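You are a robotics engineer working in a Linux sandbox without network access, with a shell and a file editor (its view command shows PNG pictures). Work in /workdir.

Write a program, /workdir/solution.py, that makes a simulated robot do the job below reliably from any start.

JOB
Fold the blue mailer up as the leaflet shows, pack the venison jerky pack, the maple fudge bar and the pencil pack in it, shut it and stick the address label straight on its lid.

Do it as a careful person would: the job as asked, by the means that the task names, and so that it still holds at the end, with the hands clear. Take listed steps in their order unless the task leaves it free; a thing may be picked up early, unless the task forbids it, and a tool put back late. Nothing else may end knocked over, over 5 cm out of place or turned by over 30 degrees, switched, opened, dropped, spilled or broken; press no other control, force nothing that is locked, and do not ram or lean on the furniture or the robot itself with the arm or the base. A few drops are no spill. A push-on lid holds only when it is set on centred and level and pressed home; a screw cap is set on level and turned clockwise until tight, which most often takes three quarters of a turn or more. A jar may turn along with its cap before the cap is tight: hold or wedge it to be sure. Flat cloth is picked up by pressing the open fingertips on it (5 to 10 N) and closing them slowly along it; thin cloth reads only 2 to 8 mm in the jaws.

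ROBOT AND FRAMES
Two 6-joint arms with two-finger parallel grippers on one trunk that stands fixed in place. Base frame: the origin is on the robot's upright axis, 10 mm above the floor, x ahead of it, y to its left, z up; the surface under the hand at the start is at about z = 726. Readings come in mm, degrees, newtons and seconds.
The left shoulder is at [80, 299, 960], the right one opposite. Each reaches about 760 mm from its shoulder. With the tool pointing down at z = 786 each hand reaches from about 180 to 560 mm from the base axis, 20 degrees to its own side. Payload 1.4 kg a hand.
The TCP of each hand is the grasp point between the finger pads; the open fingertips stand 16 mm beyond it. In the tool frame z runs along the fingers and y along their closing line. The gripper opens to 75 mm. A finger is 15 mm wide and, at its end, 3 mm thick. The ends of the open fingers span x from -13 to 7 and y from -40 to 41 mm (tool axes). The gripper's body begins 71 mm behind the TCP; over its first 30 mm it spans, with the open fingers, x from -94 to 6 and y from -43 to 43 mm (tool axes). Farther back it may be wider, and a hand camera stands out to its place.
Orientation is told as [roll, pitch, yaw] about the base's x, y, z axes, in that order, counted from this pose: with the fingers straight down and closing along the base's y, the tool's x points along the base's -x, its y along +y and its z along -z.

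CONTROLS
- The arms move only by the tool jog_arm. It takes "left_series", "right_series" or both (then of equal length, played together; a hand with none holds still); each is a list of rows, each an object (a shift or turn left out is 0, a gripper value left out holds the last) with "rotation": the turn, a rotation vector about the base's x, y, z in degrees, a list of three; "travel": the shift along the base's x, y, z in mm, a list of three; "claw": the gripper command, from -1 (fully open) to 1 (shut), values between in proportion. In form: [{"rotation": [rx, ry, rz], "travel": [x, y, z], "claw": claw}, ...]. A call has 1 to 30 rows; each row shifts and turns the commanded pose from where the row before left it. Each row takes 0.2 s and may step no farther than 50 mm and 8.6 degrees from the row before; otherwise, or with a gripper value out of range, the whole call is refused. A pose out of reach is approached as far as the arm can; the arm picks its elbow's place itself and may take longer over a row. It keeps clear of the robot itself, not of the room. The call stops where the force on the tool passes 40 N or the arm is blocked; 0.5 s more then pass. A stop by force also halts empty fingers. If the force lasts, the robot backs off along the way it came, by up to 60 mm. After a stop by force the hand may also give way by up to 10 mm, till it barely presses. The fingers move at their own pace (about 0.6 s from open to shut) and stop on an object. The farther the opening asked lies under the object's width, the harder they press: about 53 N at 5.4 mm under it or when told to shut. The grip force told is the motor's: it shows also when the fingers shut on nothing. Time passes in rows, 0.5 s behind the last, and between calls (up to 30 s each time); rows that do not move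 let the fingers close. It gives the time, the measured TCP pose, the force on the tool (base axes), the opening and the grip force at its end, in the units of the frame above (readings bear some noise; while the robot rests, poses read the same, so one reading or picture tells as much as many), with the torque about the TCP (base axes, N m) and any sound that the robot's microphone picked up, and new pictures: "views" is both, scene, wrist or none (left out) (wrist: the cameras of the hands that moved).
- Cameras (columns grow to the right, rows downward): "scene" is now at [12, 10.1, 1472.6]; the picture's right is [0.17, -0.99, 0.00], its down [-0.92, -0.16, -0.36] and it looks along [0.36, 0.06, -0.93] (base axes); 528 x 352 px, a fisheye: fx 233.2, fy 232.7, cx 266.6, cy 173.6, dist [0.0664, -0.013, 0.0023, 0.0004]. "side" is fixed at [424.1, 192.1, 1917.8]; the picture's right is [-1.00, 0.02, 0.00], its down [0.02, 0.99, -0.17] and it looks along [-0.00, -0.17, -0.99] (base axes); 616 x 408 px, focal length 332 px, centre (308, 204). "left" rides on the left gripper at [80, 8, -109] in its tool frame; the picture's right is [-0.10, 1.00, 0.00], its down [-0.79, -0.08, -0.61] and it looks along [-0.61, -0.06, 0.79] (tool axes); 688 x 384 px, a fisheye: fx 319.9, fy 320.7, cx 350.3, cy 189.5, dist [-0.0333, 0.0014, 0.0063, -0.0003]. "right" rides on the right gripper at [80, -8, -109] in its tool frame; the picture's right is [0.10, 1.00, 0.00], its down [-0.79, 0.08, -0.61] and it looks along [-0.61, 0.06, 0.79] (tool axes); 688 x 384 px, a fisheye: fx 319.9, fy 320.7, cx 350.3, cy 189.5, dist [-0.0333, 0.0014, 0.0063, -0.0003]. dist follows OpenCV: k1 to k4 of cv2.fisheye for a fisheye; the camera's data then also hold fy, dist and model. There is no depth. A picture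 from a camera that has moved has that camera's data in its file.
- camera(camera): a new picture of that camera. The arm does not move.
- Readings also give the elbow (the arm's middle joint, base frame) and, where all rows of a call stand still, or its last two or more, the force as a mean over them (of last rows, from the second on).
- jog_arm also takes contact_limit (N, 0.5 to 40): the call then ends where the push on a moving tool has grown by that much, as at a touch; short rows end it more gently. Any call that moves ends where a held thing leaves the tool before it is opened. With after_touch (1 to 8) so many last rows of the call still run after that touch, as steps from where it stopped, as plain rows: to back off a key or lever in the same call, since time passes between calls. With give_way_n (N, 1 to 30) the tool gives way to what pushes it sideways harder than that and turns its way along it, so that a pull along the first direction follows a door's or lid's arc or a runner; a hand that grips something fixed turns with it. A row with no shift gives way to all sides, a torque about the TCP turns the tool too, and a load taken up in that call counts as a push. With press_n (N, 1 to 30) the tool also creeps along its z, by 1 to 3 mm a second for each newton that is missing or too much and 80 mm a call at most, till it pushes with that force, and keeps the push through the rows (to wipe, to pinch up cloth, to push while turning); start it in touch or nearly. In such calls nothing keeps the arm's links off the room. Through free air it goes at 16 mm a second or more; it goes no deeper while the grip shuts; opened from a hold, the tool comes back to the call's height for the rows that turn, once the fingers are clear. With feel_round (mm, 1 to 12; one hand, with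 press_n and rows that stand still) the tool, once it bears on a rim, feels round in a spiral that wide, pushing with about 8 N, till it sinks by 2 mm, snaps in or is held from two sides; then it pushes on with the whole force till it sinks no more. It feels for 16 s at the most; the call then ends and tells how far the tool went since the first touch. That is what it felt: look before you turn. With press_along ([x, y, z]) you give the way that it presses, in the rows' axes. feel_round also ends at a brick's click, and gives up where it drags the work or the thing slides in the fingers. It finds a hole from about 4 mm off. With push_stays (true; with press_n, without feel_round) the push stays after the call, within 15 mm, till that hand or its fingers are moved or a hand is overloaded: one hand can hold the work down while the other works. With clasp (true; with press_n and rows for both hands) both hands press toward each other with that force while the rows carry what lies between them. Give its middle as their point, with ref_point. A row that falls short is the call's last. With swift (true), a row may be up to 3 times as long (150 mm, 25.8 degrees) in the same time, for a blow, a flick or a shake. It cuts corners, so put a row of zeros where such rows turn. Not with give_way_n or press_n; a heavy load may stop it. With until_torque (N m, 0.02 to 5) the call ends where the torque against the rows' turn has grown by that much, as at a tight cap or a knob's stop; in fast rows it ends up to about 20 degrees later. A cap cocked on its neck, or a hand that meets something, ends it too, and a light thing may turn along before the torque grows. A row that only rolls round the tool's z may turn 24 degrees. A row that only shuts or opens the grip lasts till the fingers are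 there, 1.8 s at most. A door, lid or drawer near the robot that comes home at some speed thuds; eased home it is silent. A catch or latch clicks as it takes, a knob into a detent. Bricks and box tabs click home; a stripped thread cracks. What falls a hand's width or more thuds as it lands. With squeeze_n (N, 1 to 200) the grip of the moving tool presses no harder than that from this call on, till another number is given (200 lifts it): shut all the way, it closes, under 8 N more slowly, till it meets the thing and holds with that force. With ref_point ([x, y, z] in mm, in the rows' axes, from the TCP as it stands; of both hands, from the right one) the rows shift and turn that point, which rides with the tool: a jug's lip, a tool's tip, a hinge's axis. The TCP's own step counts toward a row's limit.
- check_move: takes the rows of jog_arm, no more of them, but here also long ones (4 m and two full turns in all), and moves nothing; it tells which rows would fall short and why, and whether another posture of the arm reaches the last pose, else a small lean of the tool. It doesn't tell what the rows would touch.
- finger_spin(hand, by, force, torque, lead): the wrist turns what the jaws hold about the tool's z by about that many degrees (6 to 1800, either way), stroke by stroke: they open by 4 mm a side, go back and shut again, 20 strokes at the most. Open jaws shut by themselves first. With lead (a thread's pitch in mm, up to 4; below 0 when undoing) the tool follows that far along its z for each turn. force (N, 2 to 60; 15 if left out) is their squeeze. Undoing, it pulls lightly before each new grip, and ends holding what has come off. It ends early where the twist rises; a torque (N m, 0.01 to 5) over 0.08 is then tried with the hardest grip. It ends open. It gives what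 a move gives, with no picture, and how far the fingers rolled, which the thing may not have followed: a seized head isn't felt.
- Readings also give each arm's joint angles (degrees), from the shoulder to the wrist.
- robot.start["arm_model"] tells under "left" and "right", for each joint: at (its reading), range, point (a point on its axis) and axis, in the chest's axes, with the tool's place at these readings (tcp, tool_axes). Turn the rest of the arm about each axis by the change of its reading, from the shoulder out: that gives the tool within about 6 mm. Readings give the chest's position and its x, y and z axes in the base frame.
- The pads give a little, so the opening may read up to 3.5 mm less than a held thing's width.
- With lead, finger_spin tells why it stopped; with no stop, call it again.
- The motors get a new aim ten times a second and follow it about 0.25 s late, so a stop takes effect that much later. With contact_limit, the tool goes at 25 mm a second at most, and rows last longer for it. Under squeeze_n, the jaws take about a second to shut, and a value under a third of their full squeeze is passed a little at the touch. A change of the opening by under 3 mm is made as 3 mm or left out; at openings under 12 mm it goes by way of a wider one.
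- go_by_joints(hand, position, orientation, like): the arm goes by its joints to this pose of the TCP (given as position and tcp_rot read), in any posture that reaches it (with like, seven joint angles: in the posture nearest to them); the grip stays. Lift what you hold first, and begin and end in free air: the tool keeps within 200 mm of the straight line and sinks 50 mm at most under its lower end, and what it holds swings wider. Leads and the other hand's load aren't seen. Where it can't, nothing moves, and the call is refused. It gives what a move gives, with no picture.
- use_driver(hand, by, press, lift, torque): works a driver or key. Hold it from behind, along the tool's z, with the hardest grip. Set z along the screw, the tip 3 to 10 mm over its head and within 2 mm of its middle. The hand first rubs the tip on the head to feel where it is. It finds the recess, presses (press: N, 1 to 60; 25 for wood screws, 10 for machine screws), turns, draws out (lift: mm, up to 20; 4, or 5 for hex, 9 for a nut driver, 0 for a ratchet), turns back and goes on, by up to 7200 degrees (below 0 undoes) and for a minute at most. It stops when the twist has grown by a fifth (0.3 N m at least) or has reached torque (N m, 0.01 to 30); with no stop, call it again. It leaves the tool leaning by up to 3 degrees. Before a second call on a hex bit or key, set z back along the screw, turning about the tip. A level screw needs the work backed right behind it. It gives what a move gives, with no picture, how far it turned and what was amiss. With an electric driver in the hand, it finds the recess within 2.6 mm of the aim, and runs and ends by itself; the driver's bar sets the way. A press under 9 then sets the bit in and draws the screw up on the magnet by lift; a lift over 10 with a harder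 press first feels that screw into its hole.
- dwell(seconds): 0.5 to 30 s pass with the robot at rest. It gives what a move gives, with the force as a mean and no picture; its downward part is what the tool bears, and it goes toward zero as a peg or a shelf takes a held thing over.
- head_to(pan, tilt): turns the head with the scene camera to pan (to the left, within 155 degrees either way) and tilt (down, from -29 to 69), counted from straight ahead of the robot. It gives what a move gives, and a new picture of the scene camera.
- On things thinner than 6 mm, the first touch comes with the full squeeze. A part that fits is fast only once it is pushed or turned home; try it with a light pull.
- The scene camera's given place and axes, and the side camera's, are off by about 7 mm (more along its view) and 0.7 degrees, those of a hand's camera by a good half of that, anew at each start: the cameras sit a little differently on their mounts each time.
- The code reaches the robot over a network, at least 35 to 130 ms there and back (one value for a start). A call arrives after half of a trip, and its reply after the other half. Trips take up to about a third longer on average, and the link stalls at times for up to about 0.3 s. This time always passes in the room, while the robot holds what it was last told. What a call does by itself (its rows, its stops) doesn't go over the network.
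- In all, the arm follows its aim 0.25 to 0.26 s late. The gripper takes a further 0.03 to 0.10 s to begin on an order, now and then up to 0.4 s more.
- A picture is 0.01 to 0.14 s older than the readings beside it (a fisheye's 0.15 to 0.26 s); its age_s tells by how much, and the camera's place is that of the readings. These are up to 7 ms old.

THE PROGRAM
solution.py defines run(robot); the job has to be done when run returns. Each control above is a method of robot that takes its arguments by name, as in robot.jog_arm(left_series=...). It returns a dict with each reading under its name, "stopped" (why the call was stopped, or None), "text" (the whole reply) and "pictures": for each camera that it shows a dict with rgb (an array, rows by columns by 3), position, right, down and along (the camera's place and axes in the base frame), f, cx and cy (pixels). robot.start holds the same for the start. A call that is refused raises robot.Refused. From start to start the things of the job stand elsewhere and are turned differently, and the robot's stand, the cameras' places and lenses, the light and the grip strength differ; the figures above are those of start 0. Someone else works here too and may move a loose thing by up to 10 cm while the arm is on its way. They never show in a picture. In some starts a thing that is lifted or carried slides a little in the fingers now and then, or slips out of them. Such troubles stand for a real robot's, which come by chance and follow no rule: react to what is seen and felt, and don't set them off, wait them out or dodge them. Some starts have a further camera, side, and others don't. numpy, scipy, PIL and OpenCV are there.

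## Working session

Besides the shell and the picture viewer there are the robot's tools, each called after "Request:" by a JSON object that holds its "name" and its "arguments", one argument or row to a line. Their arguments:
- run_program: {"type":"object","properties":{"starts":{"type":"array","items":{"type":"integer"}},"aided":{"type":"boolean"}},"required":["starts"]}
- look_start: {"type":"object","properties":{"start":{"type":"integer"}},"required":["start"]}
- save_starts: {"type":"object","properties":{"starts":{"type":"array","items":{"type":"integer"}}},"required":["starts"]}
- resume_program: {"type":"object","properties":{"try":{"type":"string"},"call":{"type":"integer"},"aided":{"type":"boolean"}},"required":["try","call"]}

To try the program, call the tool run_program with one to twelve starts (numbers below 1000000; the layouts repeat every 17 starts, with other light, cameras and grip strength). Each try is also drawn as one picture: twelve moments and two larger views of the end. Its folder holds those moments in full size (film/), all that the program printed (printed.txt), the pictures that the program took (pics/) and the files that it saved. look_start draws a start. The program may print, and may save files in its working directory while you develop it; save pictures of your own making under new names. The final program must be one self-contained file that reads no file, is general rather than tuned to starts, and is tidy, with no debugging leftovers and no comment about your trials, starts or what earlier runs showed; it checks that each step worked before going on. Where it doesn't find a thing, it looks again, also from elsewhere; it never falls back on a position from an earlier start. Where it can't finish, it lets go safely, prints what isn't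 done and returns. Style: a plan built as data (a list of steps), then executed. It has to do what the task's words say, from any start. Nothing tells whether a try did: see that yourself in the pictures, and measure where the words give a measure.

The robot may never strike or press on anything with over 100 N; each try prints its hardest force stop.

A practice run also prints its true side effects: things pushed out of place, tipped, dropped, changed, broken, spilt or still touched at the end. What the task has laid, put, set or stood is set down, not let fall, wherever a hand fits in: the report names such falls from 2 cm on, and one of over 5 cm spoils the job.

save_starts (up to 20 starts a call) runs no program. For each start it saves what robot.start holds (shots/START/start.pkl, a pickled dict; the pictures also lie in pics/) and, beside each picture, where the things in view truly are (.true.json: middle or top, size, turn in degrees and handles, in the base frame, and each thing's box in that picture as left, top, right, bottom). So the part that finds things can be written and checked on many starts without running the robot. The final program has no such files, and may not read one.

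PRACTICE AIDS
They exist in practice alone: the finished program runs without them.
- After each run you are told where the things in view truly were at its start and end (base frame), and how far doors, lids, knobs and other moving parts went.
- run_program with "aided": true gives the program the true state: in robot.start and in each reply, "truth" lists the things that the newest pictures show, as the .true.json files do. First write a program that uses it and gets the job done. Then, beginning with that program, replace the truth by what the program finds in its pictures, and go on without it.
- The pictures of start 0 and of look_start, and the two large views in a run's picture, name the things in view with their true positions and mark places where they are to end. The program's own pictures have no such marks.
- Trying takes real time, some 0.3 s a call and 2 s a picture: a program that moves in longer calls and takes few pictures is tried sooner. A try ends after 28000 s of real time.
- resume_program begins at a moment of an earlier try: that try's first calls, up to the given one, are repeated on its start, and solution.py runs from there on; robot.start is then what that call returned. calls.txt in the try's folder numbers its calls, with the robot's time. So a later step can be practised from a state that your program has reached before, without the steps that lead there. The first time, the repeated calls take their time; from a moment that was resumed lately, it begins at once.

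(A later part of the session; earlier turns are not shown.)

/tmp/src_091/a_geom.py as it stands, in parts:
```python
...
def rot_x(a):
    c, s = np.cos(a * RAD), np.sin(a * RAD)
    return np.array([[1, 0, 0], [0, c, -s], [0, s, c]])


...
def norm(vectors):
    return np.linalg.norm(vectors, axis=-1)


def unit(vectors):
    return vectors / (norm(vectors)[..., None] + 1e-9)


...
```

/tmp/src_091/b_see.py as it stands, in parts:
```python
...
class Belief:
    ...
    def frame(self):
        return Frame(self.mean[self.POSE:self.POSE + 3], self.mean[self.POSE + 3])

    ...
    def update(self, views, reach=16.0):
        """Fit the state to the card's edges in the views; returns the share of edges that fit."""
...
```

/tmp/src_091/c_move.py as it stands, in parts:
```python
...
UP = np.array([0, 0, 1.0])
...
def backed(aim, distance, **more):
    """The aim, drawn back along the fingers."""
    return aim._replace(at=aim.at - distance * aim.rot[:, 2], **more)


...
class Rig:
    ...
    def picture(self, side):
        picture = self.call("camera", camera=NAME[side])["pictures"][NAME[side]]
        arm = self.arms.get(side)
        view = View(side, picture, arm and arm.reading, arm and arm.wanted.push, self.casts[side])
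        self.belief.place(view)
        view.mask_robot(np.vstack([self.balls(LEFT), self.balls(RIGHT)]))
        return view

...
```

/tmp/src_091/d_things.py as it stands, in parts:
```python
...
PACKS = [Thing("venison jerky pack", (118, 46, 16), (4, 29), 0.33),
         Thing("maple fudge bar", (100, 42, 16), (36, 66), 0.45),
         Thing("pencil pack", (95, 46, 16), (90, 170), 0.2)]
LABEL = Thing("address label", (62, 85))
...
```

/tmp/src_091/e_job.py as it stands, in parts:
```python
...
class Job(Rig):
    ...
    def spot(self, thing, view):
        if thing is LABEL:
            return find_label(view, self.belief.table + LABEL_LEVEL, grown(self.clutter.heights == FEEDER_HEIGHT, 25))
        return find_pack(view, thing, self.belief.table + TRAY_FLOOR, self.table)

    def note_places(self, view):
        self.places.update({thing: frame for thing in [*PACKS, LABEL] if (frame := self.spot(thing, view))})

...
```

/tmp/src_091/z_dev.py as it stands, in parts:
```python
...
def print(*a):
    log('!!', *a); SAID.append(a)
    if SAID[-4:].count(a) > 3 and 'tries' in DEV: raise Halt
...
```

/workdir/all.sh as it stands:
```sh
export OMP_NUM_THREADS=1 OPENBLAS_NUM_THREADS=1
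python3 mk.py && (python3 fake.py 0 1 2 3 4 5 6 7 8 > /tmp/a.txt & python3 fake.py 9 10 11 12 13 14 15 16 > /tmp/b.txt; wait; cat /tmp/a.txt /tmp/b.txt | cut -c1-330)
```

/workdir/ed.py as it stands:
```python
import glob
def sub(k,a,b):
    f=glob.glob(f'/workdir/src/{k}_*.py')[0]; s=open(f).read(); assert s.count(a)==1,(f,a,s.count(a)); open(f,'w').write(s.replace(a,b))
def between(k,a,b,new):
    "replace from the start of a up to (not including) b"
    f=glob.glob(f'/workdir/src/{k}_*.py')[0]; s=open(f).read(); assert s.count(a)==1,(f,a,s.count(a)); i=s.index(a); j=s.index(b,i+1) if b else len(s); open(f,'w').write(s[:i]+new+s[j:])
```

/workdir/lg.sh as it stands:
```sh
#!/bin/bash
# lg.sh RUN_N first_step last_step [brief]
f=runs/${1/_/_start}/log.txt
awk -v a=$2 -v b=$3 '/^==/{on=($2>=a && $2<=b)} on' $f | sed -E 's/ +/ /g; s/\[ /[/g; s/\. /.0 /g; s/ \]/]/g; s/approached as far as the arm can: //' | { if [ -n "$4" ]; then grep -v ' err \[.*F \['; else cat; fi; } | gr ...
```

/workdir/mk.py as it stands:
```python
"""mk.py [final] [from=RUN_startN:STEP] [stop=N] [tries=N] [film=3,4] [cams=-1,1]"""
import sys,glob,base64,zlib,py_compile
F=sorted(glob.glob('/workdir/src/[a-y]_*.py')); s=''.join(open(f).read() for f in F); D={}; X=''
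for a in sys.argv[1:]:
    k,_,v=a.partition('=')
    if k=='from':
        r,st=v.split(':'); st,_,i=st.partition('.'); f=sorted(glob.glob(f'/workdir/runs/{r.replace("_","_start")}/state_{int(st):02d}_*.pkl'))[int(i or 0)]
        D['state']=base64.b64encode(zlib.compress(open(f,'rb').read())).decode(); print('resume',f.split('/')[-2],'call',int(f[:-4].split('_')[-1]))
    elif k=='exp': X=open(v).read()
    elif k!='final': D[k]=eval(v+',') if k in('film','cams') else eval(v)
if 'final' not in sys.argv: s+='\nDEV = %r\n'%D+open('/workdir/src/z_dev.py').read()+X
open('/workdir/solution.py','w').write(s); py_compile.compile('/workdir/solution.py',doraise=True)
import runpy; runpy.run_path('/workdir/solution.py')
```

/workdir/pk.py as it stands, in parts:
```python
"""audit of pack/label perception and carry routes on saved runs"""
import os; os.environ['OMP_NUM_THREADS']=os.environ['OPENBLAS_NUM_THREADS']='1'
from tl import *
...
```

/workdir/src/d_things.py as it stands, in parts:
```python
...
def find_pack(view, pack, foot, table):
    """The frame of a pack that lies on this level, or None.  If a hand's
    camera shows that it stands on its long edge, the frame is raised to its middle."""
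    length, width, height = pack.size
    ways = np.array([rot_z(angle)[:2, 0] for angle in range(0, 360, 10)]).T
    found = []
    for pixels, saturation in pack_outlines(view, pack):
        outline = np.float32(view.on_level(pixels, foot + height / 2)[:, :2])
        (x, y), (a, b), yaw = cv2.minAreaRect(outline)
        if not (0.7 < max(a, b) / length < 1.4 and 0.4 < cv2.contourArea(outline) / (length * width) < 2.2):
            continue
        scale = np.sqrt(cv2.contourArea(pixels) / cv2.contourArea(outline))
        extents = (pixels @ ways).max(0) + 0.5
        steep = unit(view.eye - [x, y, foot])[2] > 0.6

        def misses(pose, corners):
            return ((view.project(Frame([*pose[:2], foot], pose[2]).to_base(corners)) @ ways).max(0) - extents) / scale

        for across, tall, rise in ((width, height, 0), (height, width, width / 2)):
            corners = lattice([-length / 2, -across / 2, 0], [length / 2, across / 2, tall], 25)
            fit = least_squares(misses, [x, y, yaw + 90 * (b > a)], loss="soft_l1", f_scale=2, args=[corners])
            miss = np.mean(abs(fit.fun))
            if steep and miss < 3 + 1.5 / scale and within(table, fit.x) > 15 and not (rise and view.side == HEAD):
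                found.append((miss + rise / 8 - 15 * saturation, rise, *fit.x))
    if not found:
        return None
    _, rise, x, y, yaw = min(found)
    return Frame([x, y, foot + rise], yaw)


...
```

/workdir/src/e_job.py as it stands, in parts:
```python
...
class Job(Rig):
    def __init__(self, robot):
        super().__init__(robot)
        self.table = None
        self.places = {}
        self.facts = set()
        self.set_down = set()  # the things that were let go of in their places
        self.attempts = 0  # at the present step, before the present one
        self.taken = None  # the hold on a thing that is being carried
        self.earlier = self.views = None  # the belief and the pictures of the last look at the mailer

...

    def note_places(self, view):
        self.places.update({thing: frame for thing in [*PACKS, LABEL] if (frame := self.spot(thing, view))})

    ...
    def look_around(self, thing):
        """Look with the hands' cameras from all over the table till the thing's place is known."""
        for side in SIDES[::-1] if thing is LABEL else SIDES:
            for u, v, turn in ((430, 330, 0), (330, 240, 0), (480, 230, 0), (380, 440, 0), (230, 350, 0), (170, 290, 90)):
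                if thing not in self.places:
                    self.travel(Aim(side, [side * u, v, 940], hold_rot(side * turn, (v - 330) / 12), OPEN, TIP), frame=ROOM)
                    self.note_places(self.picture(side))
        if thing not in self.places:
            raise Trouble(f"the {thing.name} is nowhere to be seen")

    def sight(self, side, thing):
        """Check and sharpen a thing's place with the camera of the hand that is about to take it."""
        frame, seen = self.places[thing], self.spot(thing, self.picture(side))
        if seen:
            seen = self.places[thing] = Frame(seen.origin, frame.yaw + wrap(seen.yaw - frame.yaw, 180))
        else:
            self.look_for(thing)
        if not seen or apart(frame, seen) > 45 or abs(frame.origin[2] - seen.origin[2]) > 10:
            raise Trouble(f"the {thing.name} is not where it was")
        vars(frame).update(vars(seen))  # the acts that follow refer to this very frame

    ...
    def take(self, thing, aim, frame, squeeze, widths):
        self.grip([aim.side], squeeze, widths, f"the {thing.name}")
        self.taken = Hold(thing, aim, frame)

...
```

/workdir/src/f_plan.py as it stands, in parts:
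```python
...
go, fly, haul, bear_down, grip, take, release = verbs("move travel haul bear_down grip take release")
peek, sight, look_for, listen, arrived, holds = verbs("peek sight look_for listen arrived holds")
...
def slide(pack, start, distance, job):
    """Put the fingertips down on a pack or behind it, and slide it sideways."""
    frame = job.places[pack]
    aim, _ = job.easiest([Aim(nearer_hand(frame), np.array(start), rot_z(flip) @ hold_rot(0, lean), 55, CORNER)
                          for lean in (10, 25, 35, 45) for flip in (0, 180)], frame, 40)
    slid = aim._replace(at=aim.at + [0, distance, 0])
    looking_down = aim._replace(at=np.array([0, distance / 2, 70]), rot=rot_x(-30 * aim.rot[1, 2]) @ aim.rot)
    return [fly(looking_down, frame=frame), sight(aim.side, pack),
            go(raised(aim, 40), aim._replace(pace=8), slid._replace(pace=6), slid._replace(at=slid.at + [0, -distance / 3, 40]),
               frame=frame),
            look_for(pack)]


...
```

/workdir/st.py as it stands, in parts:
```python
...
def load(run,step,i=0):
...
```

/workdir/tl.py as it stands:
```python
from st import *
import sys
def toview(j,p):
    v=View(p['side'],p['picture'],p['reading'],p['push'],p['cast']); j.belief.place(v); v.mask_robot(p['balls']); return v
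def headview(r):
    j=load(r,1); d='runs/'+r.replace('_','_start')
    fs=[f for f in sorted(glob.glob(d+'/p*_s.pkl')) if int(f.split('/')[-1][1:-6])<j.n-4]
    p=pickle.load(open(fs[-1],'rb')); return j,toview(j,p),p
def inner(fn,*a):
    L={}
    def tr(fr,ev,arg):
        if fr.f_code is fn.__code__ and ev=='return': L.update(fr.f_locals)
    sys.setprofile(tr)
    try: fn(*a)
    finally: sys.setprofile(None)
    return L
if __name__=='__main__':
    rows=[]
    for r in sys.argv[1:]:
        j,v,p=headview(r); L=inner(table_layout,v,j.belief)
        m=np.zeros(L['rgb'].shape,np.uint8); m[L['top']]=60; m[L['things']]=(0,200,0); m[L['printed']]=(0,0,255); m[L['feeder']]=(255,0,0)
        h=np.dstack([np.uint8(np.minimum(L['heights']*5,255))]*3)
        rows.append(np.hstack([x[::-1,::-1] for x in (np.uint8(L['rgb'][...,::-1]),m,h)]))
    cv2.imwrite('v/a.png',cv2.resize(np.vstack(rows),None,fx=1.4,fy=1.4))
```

View /workdir/v/a.png

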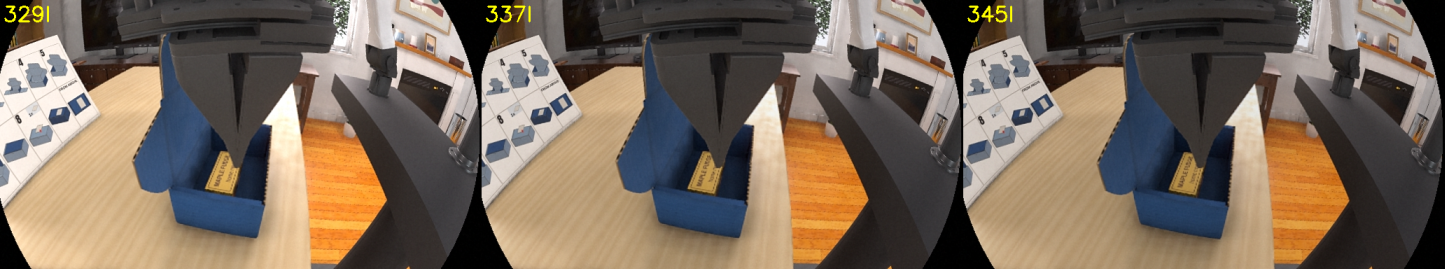

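```bash
cd /workdir && cat > /tmp/e1.py <<'EOF'
from ed import *
sub('f','''    looking_down = aim._replace(at=np.array([0, distance / 2, 70]), rot=rot_x(-30 * aim.rot[1, 2]) @ aim.rot)
    return [fly(looking_down, frame=frame), sight(aim.side, pack),
''','''    return [fly(backed(aim._replace(at=30 * UP), 40), frame=frame), sight(aim.side, pack),
''')
sub('d','[2] > 0.6\n\n','[2] > 0.45\n\n')
sub('e','''        else:
            self.look_for(thing)
        if not seen or''','''        elif frame is self.confirmed:
            return
        else:
            self.look_for(thing)
            self.confirmed = self.places[thing] if norm(self.places[thing].origin - frame.origin) < 12 else None
        if not seen or''')
sub('e','''        self.facts = set()
''','''        self.confirmed = None  # a place at which a hand's camera missed a thing, and a second look found it
        self.facts = set()
''')
sub('e','''        self.grip([aim.side], squeeze, widths, f"the {thing.name}")
''','''        self.confirmed = None
        self.grip([aim.side], squeeze, widths, f"the {thing.name}")
''')
EOF
./py /tmp/e1.py; python3 mk.py from=091_2004:15 stop=16; cat src/z_dev.py | head -60
cat > /tmp/t.py <<'EOF'
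from tl import *
j=load('091_2004',15)
for f in sorted(glob.glob('runs/092_start2004/p*_l.pkl')):
    p=pickle.load(open(f,'rb')); v=toview(j,p); k=PACKS[2]
    L=inner(find_pack,v,k,j.belief.table+4,j.table)
    print(f[-10:],np.round(L['found'],1).tolist(), p['T'][k.name]['centre'])
EOF
./py /tmp/t.py
```

```text
resume 091_start2004 call 324


# ================================================================ development wrapper
import pickle, base64, zlib, time, traceback
np.set_printoptions(precision=1, suppress=True, linewidth=220)
TN = {'front': 'front wall', 'back': 'back wall', 'lid': 'lid', 'tuck': 'tuck flap', 'front ear': 'front ear', 'back ear': 'back ear', 'wing': 'lid wing', 'outer': 'outer wall', 'ridge': 'wall top', 'inner': 'inner wall'}
def tname(p): return 'blue mailer ' + (TN[p] if isinstance(p, str) else NAME[p[1]] + ' ' + TN[p[0]])
def short(n): return ''.join(w[0] for w in n.split()[2:])
def log(*a):
    with open('log.txt', 'a') as f: _print(*a, file=f)
_print = print
def print(*a):
    log('!!', *a); SAID.append(a)
    if SAID[-4:].count(a) > 3 and 'tries' in DEV: raise Halt
SAID = []
class Halt(BaseException): pass
_Job = Job
class Job(_Job):
    n = 0; t = 0; T = {}; cur = None; attempts = 0
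    def call(self, control, **k):
        r = super().call(control, **k); self.n += 1; self.t = r.get('t', self.t); out = []
        for t in r.get('truth') or []:
            old = self.T.get(t['name'], {})
            if 'now' in t:
                if abs(t['now'] - old.get('now', 0)) > 1.5: out.append('%s=%.0f' % (short(t['name']), t['now']))
            elif 'tilt' in t and old and any(t[k] != old[k] for k in ('centre', 'yaw', 'tilt')): out.insert(0, '%s%s y%.0f t%s' % (t['name'][:4], [int(x) for x in t['centre']], t['yaw'], t['tilt']))
            self.T[t['name']] = t
        if r.get('stopped') or 'out of reach' in r['text']: out.append(str([l[:160] for l in r['text'].split('\n') if 'stopped' in l or 'reach' in l][:2])); open('text%03d.txt' % self.n, 'w').write(r['text'] + repr(k))
        if r.get('heard'): out.append('heard ' + str(r['heard']))
        if out: log('     ', self.n, ' '.join(out))
        return r
    def move(self, *steps, frame=None, **k):
        F = frame or self.belief.frame
        try: return super().move(*steps, frame=frame, **k)
        finally:
            for s in sorted({a.side for st in steps for a in ([st] if isinstance(st, Aim) else st)}):
                a = self.arms[s]; w = forward(s, self.belief.from_reading(s, a.wanted.reading, a.wanted.push)); p = self.place_of(s, F)
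                log('  ', self.n, 't%.0f' % self.t, NAME[s][0], p, 'err', p - F.to_local(w.tcp + w.rot @ a.wanted.point), 'F', a.force @ F.axes, 'g', a.opening)
            if self.cur in DEV.get('film', ()):
                for s in DEV.get('cams', SIDES): self.picture(s)
    def play(self, rows, **k):
        rows = list(rows); cur = {s: a.wanted for s, a in self.arms.items()}; m = 99
        for row in rows:
            cur.update(row); A, B = [arm_balls(forward(s, cur[s].reading), hand_balls(round(cur[s].jaws))) for s in SIDES]
            m = min(m, (cdist(A[:, :3], B[:, :3]) - B[:, 3] - A[:, 3:]).min())
        if m < 18: log('   arms %.0f' % m)
        return super().play(rows, **k)
    def picture(self, side):
        v = super().picture(side)
        if 'fake' not in self.robot.start:
            pickle.dump(dict(side=side, picture=v.picture, reading=v.reading, push=v.push, cast=self.casts[side], balls=np.vstack([self.balls(LEFT), self.balls(RIGHT)]), mean=self.belief.mean.copy(), mounts=self.belief.mounts, T=dict(self.T), step=self.cur), open('p%03d_%s.pkl' % (self.n, NAME[side][0]), 'wb'))
        return v
    def report(self, tag):
        B = self.belief; t = self.T.get('blue mailer'); f = np.r_[B.frame.origin, B.frame.yaw]
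        log('  ', self.n, tag, f, 'err', f - [*t['centre'], t['yaw']] + [0, 0, 1, 0] if t else '', ' '.join('%s %.0f/%.0f' % (short(tname(p)), B.angle(p), self.T.get(tname(p), {}).get('now', np.nan)) for p in PARTS[1:] if abs(B.angle(p) - self.T.get(tname(p), {}).get('now', 0)) > 3), 'fit %.2f' % FIT[0])
    def peek(self, *a):
        try: super().peek(*a)
        finally: self.report('peek')
    def inspect(self, *a):
        try: super().inspect(*a)
p326_l.pkl [[-1.7, 0.0, 672.4, 363.0, 113.0], [-1.9, 0.0, 672.4, 363.0, 112.9], [-2.8, 0.0, 671.9, 362.9, 113.2]] [675.0, 363.0, 749.0]
p334_l.pkl [] [675.0, 363.0, 749.0]
p339_l.pkl [[-1.8, 0.0, 673.4, 364.6, 114.0], [-2.0, 0.0, 672.7, 364.2, 114.4], [-2.4, 0.0, 672.6, 364.2, 114.3], [-3.2, 0.0, 672.4, 364.1, 113.7]] [675.0, 363.0, 749.0]
p347_l.pkl [] [675.0, 363.0, 749.0]
p352_l.pkl [[-1.7, 0.0, 673.0, 363.3, 113.4], [-1.9, 0.0, 672.8, 363.2, 113.5], [-2.2, 0.0, 672.5, 363.2, 113.5], [-3.0, 0.0, 672.2, 363.0, 113.4]] [675.0, 363.0, 749.0]
p360_l.pkl [] [675.0, 363.0, 749.0]
p365_l.pkl [[-1.7, 0.0, 673.1, 364.3, 113.7], [-1.9, 0.0, 672.8, 364.3, 113.9], [-2.2, 0.0, 672.7, 364.2, 113.7], [-3.1, 0.0, 672.2, 364.1, 113.4]] [675.0, 363.0, 749.0]
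p373_l.pkl [] [675.0, 363.0, 749.0]
p378_l.pkl [[-1.8, 0.0, 672.5, 363.6, 113.8], [-2.1, 0.0, 672.3, 363.3, 113.5], [-3.1, 0.0, 671.9, 363.4, 113.8]] [675.0, 363.0, 749.0]
p386_l.pkl [] [675.0, 363.0, 749.0]
p391_l.pkl [[-1.6, 0.0, 673.2, 363.5, 113.5], [-1.9, 0.0, 672.9, 363.5, 113.5], [-2.1, 0.0, 672.4, 363.1, 113.6], [-3.0, 0.0, 672.0, 363.0, 113.6]] [675.0, 363.0, 749.0]
p399_l.pkl [] [675.0, 363.0, 749.0]
p404_l.pkl [[-1.9, 0.0, 672.7, 364.3, 113.5], [-2.3, 0.0, 672.3, 364.3, 113.4], [-3.0, 0.0, 672.3, 364.3, 113.4]] [675.0, 363.0, 749.0]
p412_l.pkl [] [675.0, 363.0, 749.0]
p417_l.pkl [[-1.8, 0.0, 673.1, 363.9, 113.3], [-2.1, 0.0, 672.7, 363.7, 113.2], [-2.4, 0.0, 672.4, 363.6, 113.4], [-3.3, 0.0, 672.2, 363.5, 113.1]] [675.0, 363.0, 749.0]
p425_l.pkl [] [675.0, 363.0, 749.0]
p430_l.pkl [[-1.9, 0.0, 672.5, 363.4, 113.9], [-2.4, 0.0, 672.1, 363.3, 113.6], [-3.1, 0.0, 671.7, 363.3, 113.6]] [675.0, 363.0, 749.0]
p438_l.pkl [] [675.0, 363.0, 749.0]
```

```bash
cd /workdir && cat > fp.py <<'EOF'
"""false finds of packs in saved hand pictures"""
import os; os.environ['OMP_NUM_THREADS']=os.environ['OPENBLAS_NUM_THREADS']='1'
from tl import *
from multiprocessing import Pool
def one(d):
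    r=d[5:].replace('_start','_'); j=load(r,13); o=[]; n=0
    for f in sorted(glob.glob(d+'/p*_[lr].pkl')):
        p=pickle.load(open(f,'rb'))
        if p['step']>13: continue
        v=toview(j,p)
        for k in PACKS:
            F=j.spot(k,v); t=p['T'].get(k.name)
            if F and t:
                n+=1; e=np.linalg.norm(F.origin[:2]-t['centre'][:2])
                if e>15: o.append('%s:%s:%d:%.2f%s'%(k.name[:3],f[-9:-4],e,unit(v.eye-F.origin)[2],'E'*int(F.origin[2]>j.belief.table+20)))
    return ' '.join([r,str(n),*o])
with Pool(2) as p: print(*p.map(one,sorted(glob.glob('runs/'+sys.argv[1]+'_start*'))),sep='\n')
EOF
time ./py fp.py 091
```

```text
091_2000 18 map:206_r:165:0.49
091_2001 20 map:455_r:411:0.67
091_2004 27 map:279_r:449:0.77
091_2007 20 ven:306_r:546:0.83E
091_2010 28 map:022_l:548:0.46 map:114_l:513:0.48 map:120_l:378:0.97E map:195_l:500:0.49
091_2011 13
091_2013 10
091_2014 9
091_2015 25
091_2016 14
091_2018 18 map:045_r:638:0.58
091_2025 33 map:242_r:479:0.84E map:260_r:481:0.84E
real	1m1.471s
user	1m53.640s
sys	0m1.550s
```

Request:
{"name": "resume_program", "arguments": {
  "try": "091_start2004",
  "call": 324,
  "aided": true
}}

```text
start 2004: the program ran to its end; ended at 683 s after 34 calls; force stops 0; side effects: none; picture: runs/094_start2004/film.png
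truly, at the start (base frame, mm): blue mailer middle [423.0, -9.0, 739.0], turned -82.0 degrees; venison jerky pack middle [531.0, 293.0, 749.0], turned -62.0 degrees; blue mailer inside top [427.0, -9.0, 740.0], turned -82.0 degrees; maple fudge bar middle [603.0, 328.0, 749.0], turned -64.0 degrees; pencil pack middle [675.0, 363.0, 749.0], turned -66.0 degrees; address label middle [422.0, -466.0, 812.0], turned -98.0 degrees; blue mailer front wall middle [329.0, -23.0, 739.0], turned to 0.0 degrees (shut 90.0, open 0.0); blue mailer right front ear middle [347.0, -143.0, 739.0], turned to -0.0 degrees (shut 90.0, open 0.0); blue mailer left front ear middle [313.0, 98.0, 739.0], turned to -0.0 degrees (shut 90.0, open 0.0); blue mailer right outer wall middle [442.0, -143.0, 739.0], turned to -0.0 degrees (shut 90.0, open 0.0); blue mailer right wall top middle [447.0, -183.0, 739.0], turned to 0.0 degrees (shut 90.0, open 0.0); blue mailer right inner wall middle [453.0, -222.0, 739.0], turned to 0.0 degrees (shut 90.0, open 0.0); blue mailer left outer wall middle [404.0, 124.0, 739.0], turned to -0.0 degrees (shut 90.0, open 0.0); blue mailer back wall middle [518.0, 4.0, 739.0], turned to -0.0 degrees (shut 90.0, open 0.0); blue mailer right back ear middle [533.0, -117.0, 739.0], turned to 0.0 degrees (shut 90.0, open 0.0); blue mailer left wall top middle [399.0, 164.0, 739.0], turned to 0.0 degrees (shut 90.0, open 0.0)
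truly, at the end (base frame, mm): blue mailer middle [422.0, -9.0, 739.0], turned -91.0 degrees; venison jerky pack middle [430.0, -8.0, 748.0], turned -90.0 degrees; blue mailer inside top [426.0, -9.0, 740.0], turned -91.0 degrees; maple fudge bar middle [429.0, -10.0, 764.0], turned -92.0 degrees; pencil pack middle [429.0, -7.0, 780.0], turned -91.0 degrees; address label middle [422.0, -466.0, 812.0], turned -98.0 degrees; label feeder middle [462.0, -472.0, 775.0], turned -98.0 degrees; blue mailer right lid wing middle [480.0, -125.0, 869.0], turned to -0.3 degrees (shut 90.0, open 0.0); blue mailer left lid wing middle [484.0, 104.0, 869.0], turned to -1.3 degrees (shut 90.0, open 0.0); blue mailer right wall top middle [421.0, -105.0, 812.0], turned to 92.5 degrees (shut 90.0, open 0.0); blue mailer left wall top middle [424.0, 86.0, 812.0], turned to 90.1 degrees (shut 90.0, open 0.0); blue mailer right outer wall middle [421.0, -108.0, 776.0], turned to 89.6 degrees (shut 90.0, open 0.0); blue mailer left outer wall middle [424.0, 89.0, 776.0], turned to 89.6 degrees (shut 90.0, open 0.0); blue mailer right front ear middle [388.0, -104.0, 774.0], turned to 89.5 degrees (shut 90.0, open 0.0); blue mailer right inner wall middle [421.0, -101.0, 776.0], turned to 86.9 degrees (shut 90.0, open 0.0); blue mailer left inner wall middle [424.0, 82.0, 776.0], turned to 89.4 degrees (shut 90.0, open 0.0)
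truly, parts that move: blue mailer front wall turns from 90 (shut) to 0 (open) degrees: 0 at the start, 0 to 89.2 on the way, 89.2 at the end; blue mailer right front ear turns from 90 (shut) to 0 (open) degrees: -0 at the start, -0 to 89.5 on the way, 89.5 at the end; blue mailer left front ear turns from 90 (shut) to 0 (open) degrees: -0 at the start, -0 to 89.5 on the way, 89.5 at the end; blue mailer right outer wall turns from 90 (shut) to 0 (open) degrees: -0 at the start, -0 to 89.6 on the way, 89.6 at the end; blue mailer right wall top turns from 90 (shut) to 0 (open) degrees: 0 at the start, 0 to 92.5 on the way, 92.5 at the end; blue mailer right inner wall turns from 90 (shut) to 0 (open) degrees: 0 at the start, 0 to 86.9 on the way, 86.9 at the end; blue mailer left outer wall turns from 90 (shut) to 0 (open) degrees: -0 at the start, -0 to 89.6 on the way, 89.6 at the end; blue mailer back wall turns from 90 (shut) to 0 (open) degrees: -0 at the start, -0 to 90.2 on the way, 90.2 at the end
```

```bash
cd /workdir && ./lg.sh 094_2004 15 15 b | cut -c1-200 | head -50
```

```text
== 15 pack the pencil pack call 324 t623
 spare 85 lying 93
 326 spot penci l [-2.8 0.2 -0.1]
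 327 penc[615, 338, 749] y-66 t0
 330 spot venis s None
 330 spot maple s [10.5 -0.1 1.6]
 330 spot penci s [-0.2 1.5 -1.0]
 330 spot addre s [3.2 -0.8 1.8]
 336 inspect 0.94 [422.2 -8.2 735.5 -90.9] err [0.2 0.8 -2.5 0.1] riw 90/87 fit 0.95
== 15 pack the pencil pack call 336 t653
 spare 73 lying 93
 338 spot penci l [-0.5 1.7 -0.5]
 340 spot penci l [-0.4 0.8 -0.2]
 342 penc[616, 339, 749] y-66 t0
 344 penc[587, 347, 853] y-67 t0
 345 penc[399, 181, 854] y-91 t1
 347 peek [422.4 -8.6 735.5 -90.9] err [0.4 0.4 -2.5 0.1] riw 90/87 fit 0.96
 348 penc[425, -9, 853] y-91 t2
 349 penc[429, -8, 793] y-91 t2
 350 penc[429, -7, 781] y-91 t1
 351 penc[429, -7, 780] y-91 t0
 358 inspect 0.94 [421.9 -8.5 735.5 -90.9] err [-0.1 0.5 -2.5 0.1] riw 90/87 fit 0.95
```

```bash
cd /workdir && cat > /tmp/e1.py <<'EOF'
from ed import *
sub('e','''    def note_places(self, view):
        self.places.update({thing: frame for thing in [*PACKS, LABEL] if''','''    def note_places(self, view, things=(*PACKS, LABEL)):
        self.places.update({thing: frame for thing in things if''')
sub('e','self.note_places(self.picture(side))','self.note_places(self.picture(side), [thing])')
EOF
./py /tmp/e1.py; bash all.sh | grep -v "Not done" | uniq | sed -E 's/ calls.*cpu//; s/ <(9|11) 1[0-9]>//g' | cut -c1-150 | head -40; python3 mk.py; rm -rf /tmp/src_095; cp -r src /tmp/src_095
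```

```text
0 31  3:(371,35,-86) 9:(383,-11,-86H) 16:(423,22,-85)
1 48  1:(361,-104,-103) 3:(343,-96,-102) 9:(356,-105,-92H) 11:(412,-48,-101) 21:(412,-48,-70)
2 61  1:(358,-104,-81) 4:(346,-131,-106) 7:(349,-62,-79) 9:(362,-120,-91H) 11:(412,-73,-100) 21:(412,-74,-70)
3 34  3:(376,26,-87) 9:(376,26,-106H) 11:(409,14,-100) 21:(418,17,-77)
4 14  13:(0,0,PULL)
5 24  4:(351,19,-90) 16:(418,-2,-90)
6 65  1:(392,-76,-66) 1:(355,-75,-75) 4:(291,-107,-108) 9:(376,-141,-118H) 11:(411,-56,-100) 21:(454,-37,-81)
7 39  3:(373,-63,-97) 9:(382,-66,-121H) 11:(414,-35,-101) 21:(447,-19,-84)
8 37  3:(336,-100,-99) 11:(399,-69,-98) 16:(418,-7,-90)
9 26  4:(396,-26,-92) 15:(0,0,PULL) 16:(417,-7,-90)
10 38  1:(398,-28,-93) 9:(399,-30,-112H) 11:(413,-32,-101) 21:(414,-32,-71)
11 19  16:(418,-5,-90)
12 66  1:(308,-120,-118) 3:(290,-121,-80) 4:(298,-117,-114) 9:(286,-108,-111) 9:(381,-150,-120H) 11:(412,-81,-101) 21:(413,-80,-66)
13 41  1:(349,-100,-100) 7:(364,-51,-77) 9:(365,-117,-89H) 16:(418,-6,-90)
14 38  4:(370,-59,-97) 9:(359,-92,-90H) 11:(402,-54,-99) 16:(417,-9,-90)
15 17  15:(0,0,PULL)
16 38  1:(337,-62,-103) 3:(344,-26,-92) 16:(417,-7,-90)
```

Request:
{"name": "run_program", "arguments": {
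  "starts": [2030,2031,2032,2033,2035,2036,2037,2038,2041,2042,2044,2046],
  "aided": true
}}

```text
start 2030: the program ran to its end; ended at 975 s after 492 calls; force stops 0; side effects: none; picture: runs/095_start2030/film.png
truly, at the start (base frame, mm): blue mailer middle [384.0, -113.0, 745.0], turned -109.0 degrees; venison jerky pack middle [284.0, 289.0, 755.0], turned -82.0 degrees; blue mailer inside top [388.0, -114.0, 746.0], turned -109.0 degrees; maple fudge bar middle [363.0, 296.0, 755.0], turned -84.0 degrees; pencil pack middle [443.0, 304.0, 755.0], turned -86.0 degrees; address label middle [378.0, -419.0, 819.0], turned -78.0 degrees; blue mailer front wall middle [294.0, -82.0, 745.0], turned to 0.0 degrees (shut 90.0, open 0.0); treat tray middle [363.0, 296.0, 748.0], turned -84.0 degrees; blue mailer right front ear middle [256.0, -198.0, 745.0], turned to -0.0 degrees (shut 90.0, open 0.0); blue mailer left inner wall middle [453.0, 90.0, 745.0], turned to 0.0 degrees (shut 90.0, open 0.0); blue mailer left front ear middle [334.0, 32.0, 745.0], turned to -0.0 degrees (shut 90.0, open 0.0); blue mailer right outer wall middle [340.0, -241.0, 745.0], turned to -0.0 degrees (shut 90.0, open 0.0); blue mailer left wall top middle [440.0, 52.0, 745.0], turned to 0.0 degrees (shut 90.0, open 0.0); blue mailer back wall middle [474.0, -144.0, 745.0], turned to -0.0 degrees (shut 90.0, open 0.0); blue mailer right wall top middle [327.0, -279.0, 745.0], turned to 0.0 degrees (shut 90.0, open 0.0); blue mailer left outer wall middle [427.0, 15.0, 745.0], turned to -0.0 degrees (shut 90.0, open 0.0)
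truly, at the end (base frame, mm): blue mailer middle [419.0, -17.0, 745.0], turned -91.0 degrees; venison jerky pack middle [427.0, -12.0, 754.0], turned 89.0 degrees; blue mailer inside top [423.0, -17.0, 746.0], turned -91.0 degrees; maple fudge bar middle [425.0, -14.0, 770.0], turned 90.0 degrees; address label middle [412.0, -42.0, 817.0], turned -92.0 degrees; label feeder middle [418.0, -411.0, 781.0], turned -78.0 degrees; treat tray middle [363.0, 296.0, 748.0], turned -84.0 degrees; blue mailer right wall top middle [417.0, -112.0, 818.0], turned to 90.5 degrees (shut 90.0, open 0.0); blue mailer left wall top middle [420.0, 78.0, 818.0], turned to 89.8 degrees (shut 90.0, open 0.0); blue mailer right outer wall middle [417.0, -116.0, 782.0], turned to 89.6 degrees (shut 90.0, open 0.0); blue mailer left outer wall middle [420.0, 81.0, 782.0], turned to 89.6 degrees (shut 90.0, open 0.0); blue mailer left front ear middle [387.0, 78.0, 780.0], turned to 89.5 degrees (shut 90.0, open 0.0); blue mailer right front ear middle [384.0, -112.0, 780.0], turned to 89.5 degrees (shut 90.0, open 0.0); blue mailer right lid wing middle [419.0, -105.0, 788.0], turned to 89.2 degrees (shut 90.0, open 0.0); blue mailer right inner wall middle [417.0, -109.0, 782.0], turned to 88.9 degrees (shut 90.0, open 0.0); blue mailer left lid wing middle [422.0, 70.0, 788.0], turned to 89.2 degrees (shut 90.0, open 0.0)
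truly, parts that move: blue mailer front wall turns from 90 (shut) to 0 (open) degrees: 0 at the start, 0 to 152.4 on the way, 89.3 at the end; blue mailer right front ear turns from 90 (shut) to 0 (open) degrees: -0 at the start, -48.9 to 144.4 on the way, 89.5 at the end; blue mailer left inner wall turns from 90 (shut) to 0 (open) degrees: 0 at the start, 0 to 110.7 on the way, 89.7 at the end; blue mailer left front ear turns from 90 (shut) to 0 (open) degrees: -0 at the start, -48.9 to 143.2 on the way, 89.5 at the end; blue mailer right outer wall turns from 90 (shut) to 0 (open) degrees: -0 at the start, -0 to 90.3 on the way, 89.6 at the end; blue mailer left wall top turns from 90 (shut) to 0 (open) degrees: 0 at the start, 0 to 93 on the way, 89.8 at the end; blue mailer back wall turns from 90 (shut) to 0 (open) degrees: -0 at the start, -0 to 92.3 on the way, 91 at the end; blue mailer right wall top turns from 90 (shut) to 0 (open) degrees: 0 at the start, 0 to 99.2 on the way, 90.5 at the end

start 2031: the program ran to its end; ended at 970 s after 495 calls; force stops 0; side effects: none; picture: runs/095_start2031/film.png
truly, at the start (base frame, mm): blue mailer middle [438.0, -55.0, 743.0], turned -113.0 degrees; venison jerky pack middle [423.0, 403.0, 753.0], turned 164.0 degrees; blue mailer inside top [442.0, -56.0, 744.0], turned -113.0 degrees; maple fudge bar middle [398.0, 326.0, 753.0], turned 162.0 degrees; pencil pack middle [374.0, 250.0, 753.0], turned 160.0 degrees; address label middle [448.0, -411.0, 816.0], turned -120.0 degrees; label feeder middle [484.0, -431.0, 779.0], turned -120.0 degrees; blue mailer right inner wall middle [354.0, -252.0, 743.0], turned to 0.0 degrees (shut 90.0, open 0.0); blue mailer left front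 ear middle [399.0, 94.0, 743.0], turned to -0.0 degrees (shut 90.0, open 0.0); blue mailer right wall top middle [369.0, -215.0, 743.0], turned to 0.0 degrees (shut 90.0, open 0.0); treat tray middle [398.0, 326.0, 746.0], turned 162.0 degrees; blue mailer front wall middle [351.0, -17.0, 743.0], turned to 0.0 degrees (shut 90.0, open 0.0); blue mailer right outer wall middle [385.0, -179.0, 743.0], turned to -0.0 degrees (shut 90.0, open 0.0); blue mailer left wall top middle [507.0, 106.0, 743.0], turned to 0.0 degrees (shut 90.0, open 0.0); blue mailer left outer wall middle [491.0, 69.0, 743.0], turned to -0.0 degrees (shut 90.0, open 0.0); blue mailer left inner wall middle [522.0, 142.0, 743.0], turned to 0.0 degrees (shut 90.0, open 0.0)
truly, at the end (base frame, mm): blue mailer middle [417.0, -11.0, 743.0], turned -89.0 degrees; blue mailer inside top [421.0, -11.0, 744.0], turned -89.0 degrees; maple fudge bar middle [424.0, -12.0, 768.0], turned 90.0 degrees; pencil pack middle [423.0, -12.0, 784.0], turned 91.0 degrees; address label middle [414.0, -32.0, 815.0], turned -90.0 degrees; treat tray middle [398.0, 326.0, 746.0], turned 162.0 degrees; label feeder middle [484.0, -431.0, 779.0], turned -120.0 degrees; blue mailer left wall top middle [416.0, 84.0, 816.0], turned to 89.3 degrees (shut 90.0, open 0.0); blue mailer right wall top middle [418.0, -107.0, 816.0], turned to 90.1 degrees (shut 90.0, open 0.0); blue mailer right outer wall middle [419.0, -110.0, 780.0], turned to 89.6 degrees (shut 90.0, open 0.0); blue mailer left outer wall middle [416.0, 87.0, 780.0], turned to 89.6 degrees (shut 90.0, open 0.0); blue mailer right front ear middle [386.0, -107.0, 778.0], turned to 89.5 degrees (shut 90.0, open 0.0); blue mailer left front ear middle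 [383.0, 83.0, 778.0], turned to 89.5 degrees (shut 90.0, open 0.0); blue mailer left lid wing middle [418.0, 76.0, 786.0], turned to 88.7 degrees (shut 90.0, open 0.0); blue mailer left inner wall middle [416.0, 80.0, 780.0], turned to 90.6 degrees (shut 90.0, open 0.0); blue mailer right lid wing middle [420.0, -99.0, 786.0], turned to 89.2 degrees (shut 90.0, open 0.0)
truly, parts that move: blue mailer right inner wall turns from 90 (shut) to 0 (open) degrees: 0 at the start, 0 to 105.7 on the way, 89.4 at the end; blue mailer left front ear turns from 90 (shut) to 0 (open) degrees: -0 at the start, -23.7 to 143.9 on the way, 89.5 at the end; blue mailer right wall top turns from 90 (shut) to 0 (open) degrees: 0 at the start, 0 to 99.2 on the way, 90.1 at the end; blue mailer front wall turns from 90 (shut) to 0 (open) degrees: 0 at the start, 0 to 145.3 on the way, 89.3 at the end; blue mailer right outer wall turns from 90 (shut) to 0 (open) degrees: -0 at the start, -0.2 to 90.3 on the way, 89.6 at the end; blue mailer left wall top turns from 90 (shut) to 0 (open) degrees: 0 at the start, 0 to 92.9 on the way, 89.3 at the end; blue mailer left outer wall turns from 90 (shut) to 0 (open) degrees: -0 at the start, -0 to 90.3 on the way, 89.6 at the end; blue mailer left inner wall turns from 90 (shut) to 0 (open) degrees: 0 at the start, 0 to 110.3 on the way, 90.6 at the end

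start 2032: the program ran to its end; ended at 1050 s after 510 calls; force stops 0; side effects: none; picture: runs/095_start2032/film.png
truly, at the start (base frame, mm): blue mailer middle [424.0, -51.0, 745.0], turned -81.0 degrees; venison jerky pack middle [502.0, 322.0, 755.0], turned -91.0 degrees; blue mailer inside top [428.0, -50.0, 746.0], turned -81.0 degrees; maple fudge bar middle [582.0, 319.0, 755.0], turned -93.0 degrees; pencil pack middle [662.0, 315.0, 755.0], turned -95.0 degrees; address label middle [437.0, -421.0, 819.0], turned -116.0 degrees; label feeder middle [473.0, -438.0, 781.0], turned -116.0 degrees; blue mailer right inner wall middle [459.0, -262.0, 745.0], turned to 0.0 degrees (shut 90.0, open 0.0); blue mailer right front ear middle [351.0, -186.0, 745.0], turned to -0.0 degrees (shut 90.0, open 0.0); blue mailer right wall top middle [452.0, -224.0, 745.0], turned to 0.0 degrees (shut 90.0, open 0.0); blue mailer left inner wall middle [390.0, 160.0, 745.0], turned to 0.0 degrees (shut 90.0, open 0.0); blue mailer right outer wall middle [446.0, -184.0, 745.0], turned to -0.0 degrees (shut 90.0, open 0.0); treat tray middle [582.0, 319.0, 748.0], turned -93.0 degrees; blue mailer left wall top middle [396.0, 121.0, 745.0], turned to 0.0 degrees (shut 90.0, open 0.0)
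truly, at the end (base frame, mm): blue mailer middle [464.0, -14.0, 745.0], turned -86.0 degrees; venison jerky pack middle [472.0, -12.0, 754.0], turned 94.0 degrees; blue mailer inside top [468.0, -14.0, 746.0], turned -86.0 degrees; maple fudge bar middle [473.0, -14.0, 770.0], turned 94.0 degrees; pencil pack middle [471.0, -14.0, 786.0], turned -85.0 degrees; address label middle [463.0, -35.0, 817.0], turned -86.0 degrees; label feeder middle [473.0, -438.0, 781.0], turned -116.0 degrees; blue mailer left wall top middle [457.0, 81.0, 818.0], turned to 91.4 degrees (shut 90.0, open 0.0); blue mailer right wall top middle [471.0, -109.0, 818.0], turned to 90.3 degrees (shut 90.0, open 0.0); treat tray middle [582.0, 319.0, 748.0], turned -93.0 degrees; blue mailer right front ear middle [438.0, -112.0, 780.0], turned to 89.5 degrees (shut 90.0, open 0.0); blue mailer left outer wall middle [457.0, 84.0, 782.0], turned to 89.6 degrees (shut 90.0, open 0.0); blue mailer left front ear middle [425.0, 78.0, 780.0], turned to 89.5 degrees (shut 90.0, open 0.0); blue mailer right outer wall middle [471.0, -113.0, 782.0], turned to 89.6 degrees (shut 90.0, open 0.0); blue mailer left lid wing middle [460.0, 73.0, 788.0], turned to 89.2 degrees (shut 90.0, open 0.0); blue mailer left inner wall middle [458.0, 77.0, 782.0], turned to 88.0 degrees (shut 90.0, open 0.0)
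truly, parts that move: blue mailer right inner wall turns from 90 (shut) to 0 (open) degrees: 0 at the start, 0 to 106.6 on the way, 89.1 at the end; blue mailer right front ear turns from 90 (shut) to 0 (open) degrees: -0 at the start, -45.1 to 143.4 on the way, 89.5 at the end; blue mailer right wall top turns from 90 (shut) to 0 (open) degrees: 0 at the start, 0 to 99 on the way, 90.3 at the end; blue mailer left inner wall turns from 90 (shut) to 0 (open) degrees: 0 at the start, 0 to 111.3 on the way, 88 at the end; blue mailer right outer wall turns from 90 (shut) to 0 (open) degrees: -0 at the start, -0 to 90.3 on the way, 89.6 at the end; blue mailer left wall top turns from 90 (shut) to 0 (open) degrees: 0 at the start, 0 to 94.8 on the way, 91.4 at the end; blue mailer left outer wall turns from 90 (shut) to 0 (open) degrees: -0 at the start, -0 to 90.3 on the way, 89.6 at the end; blue mailer left front ear turns from 90 (shut) to 0 (open) degrees: -0 at the start, -45.1 to 143.5 on the way, 89.5 at the end

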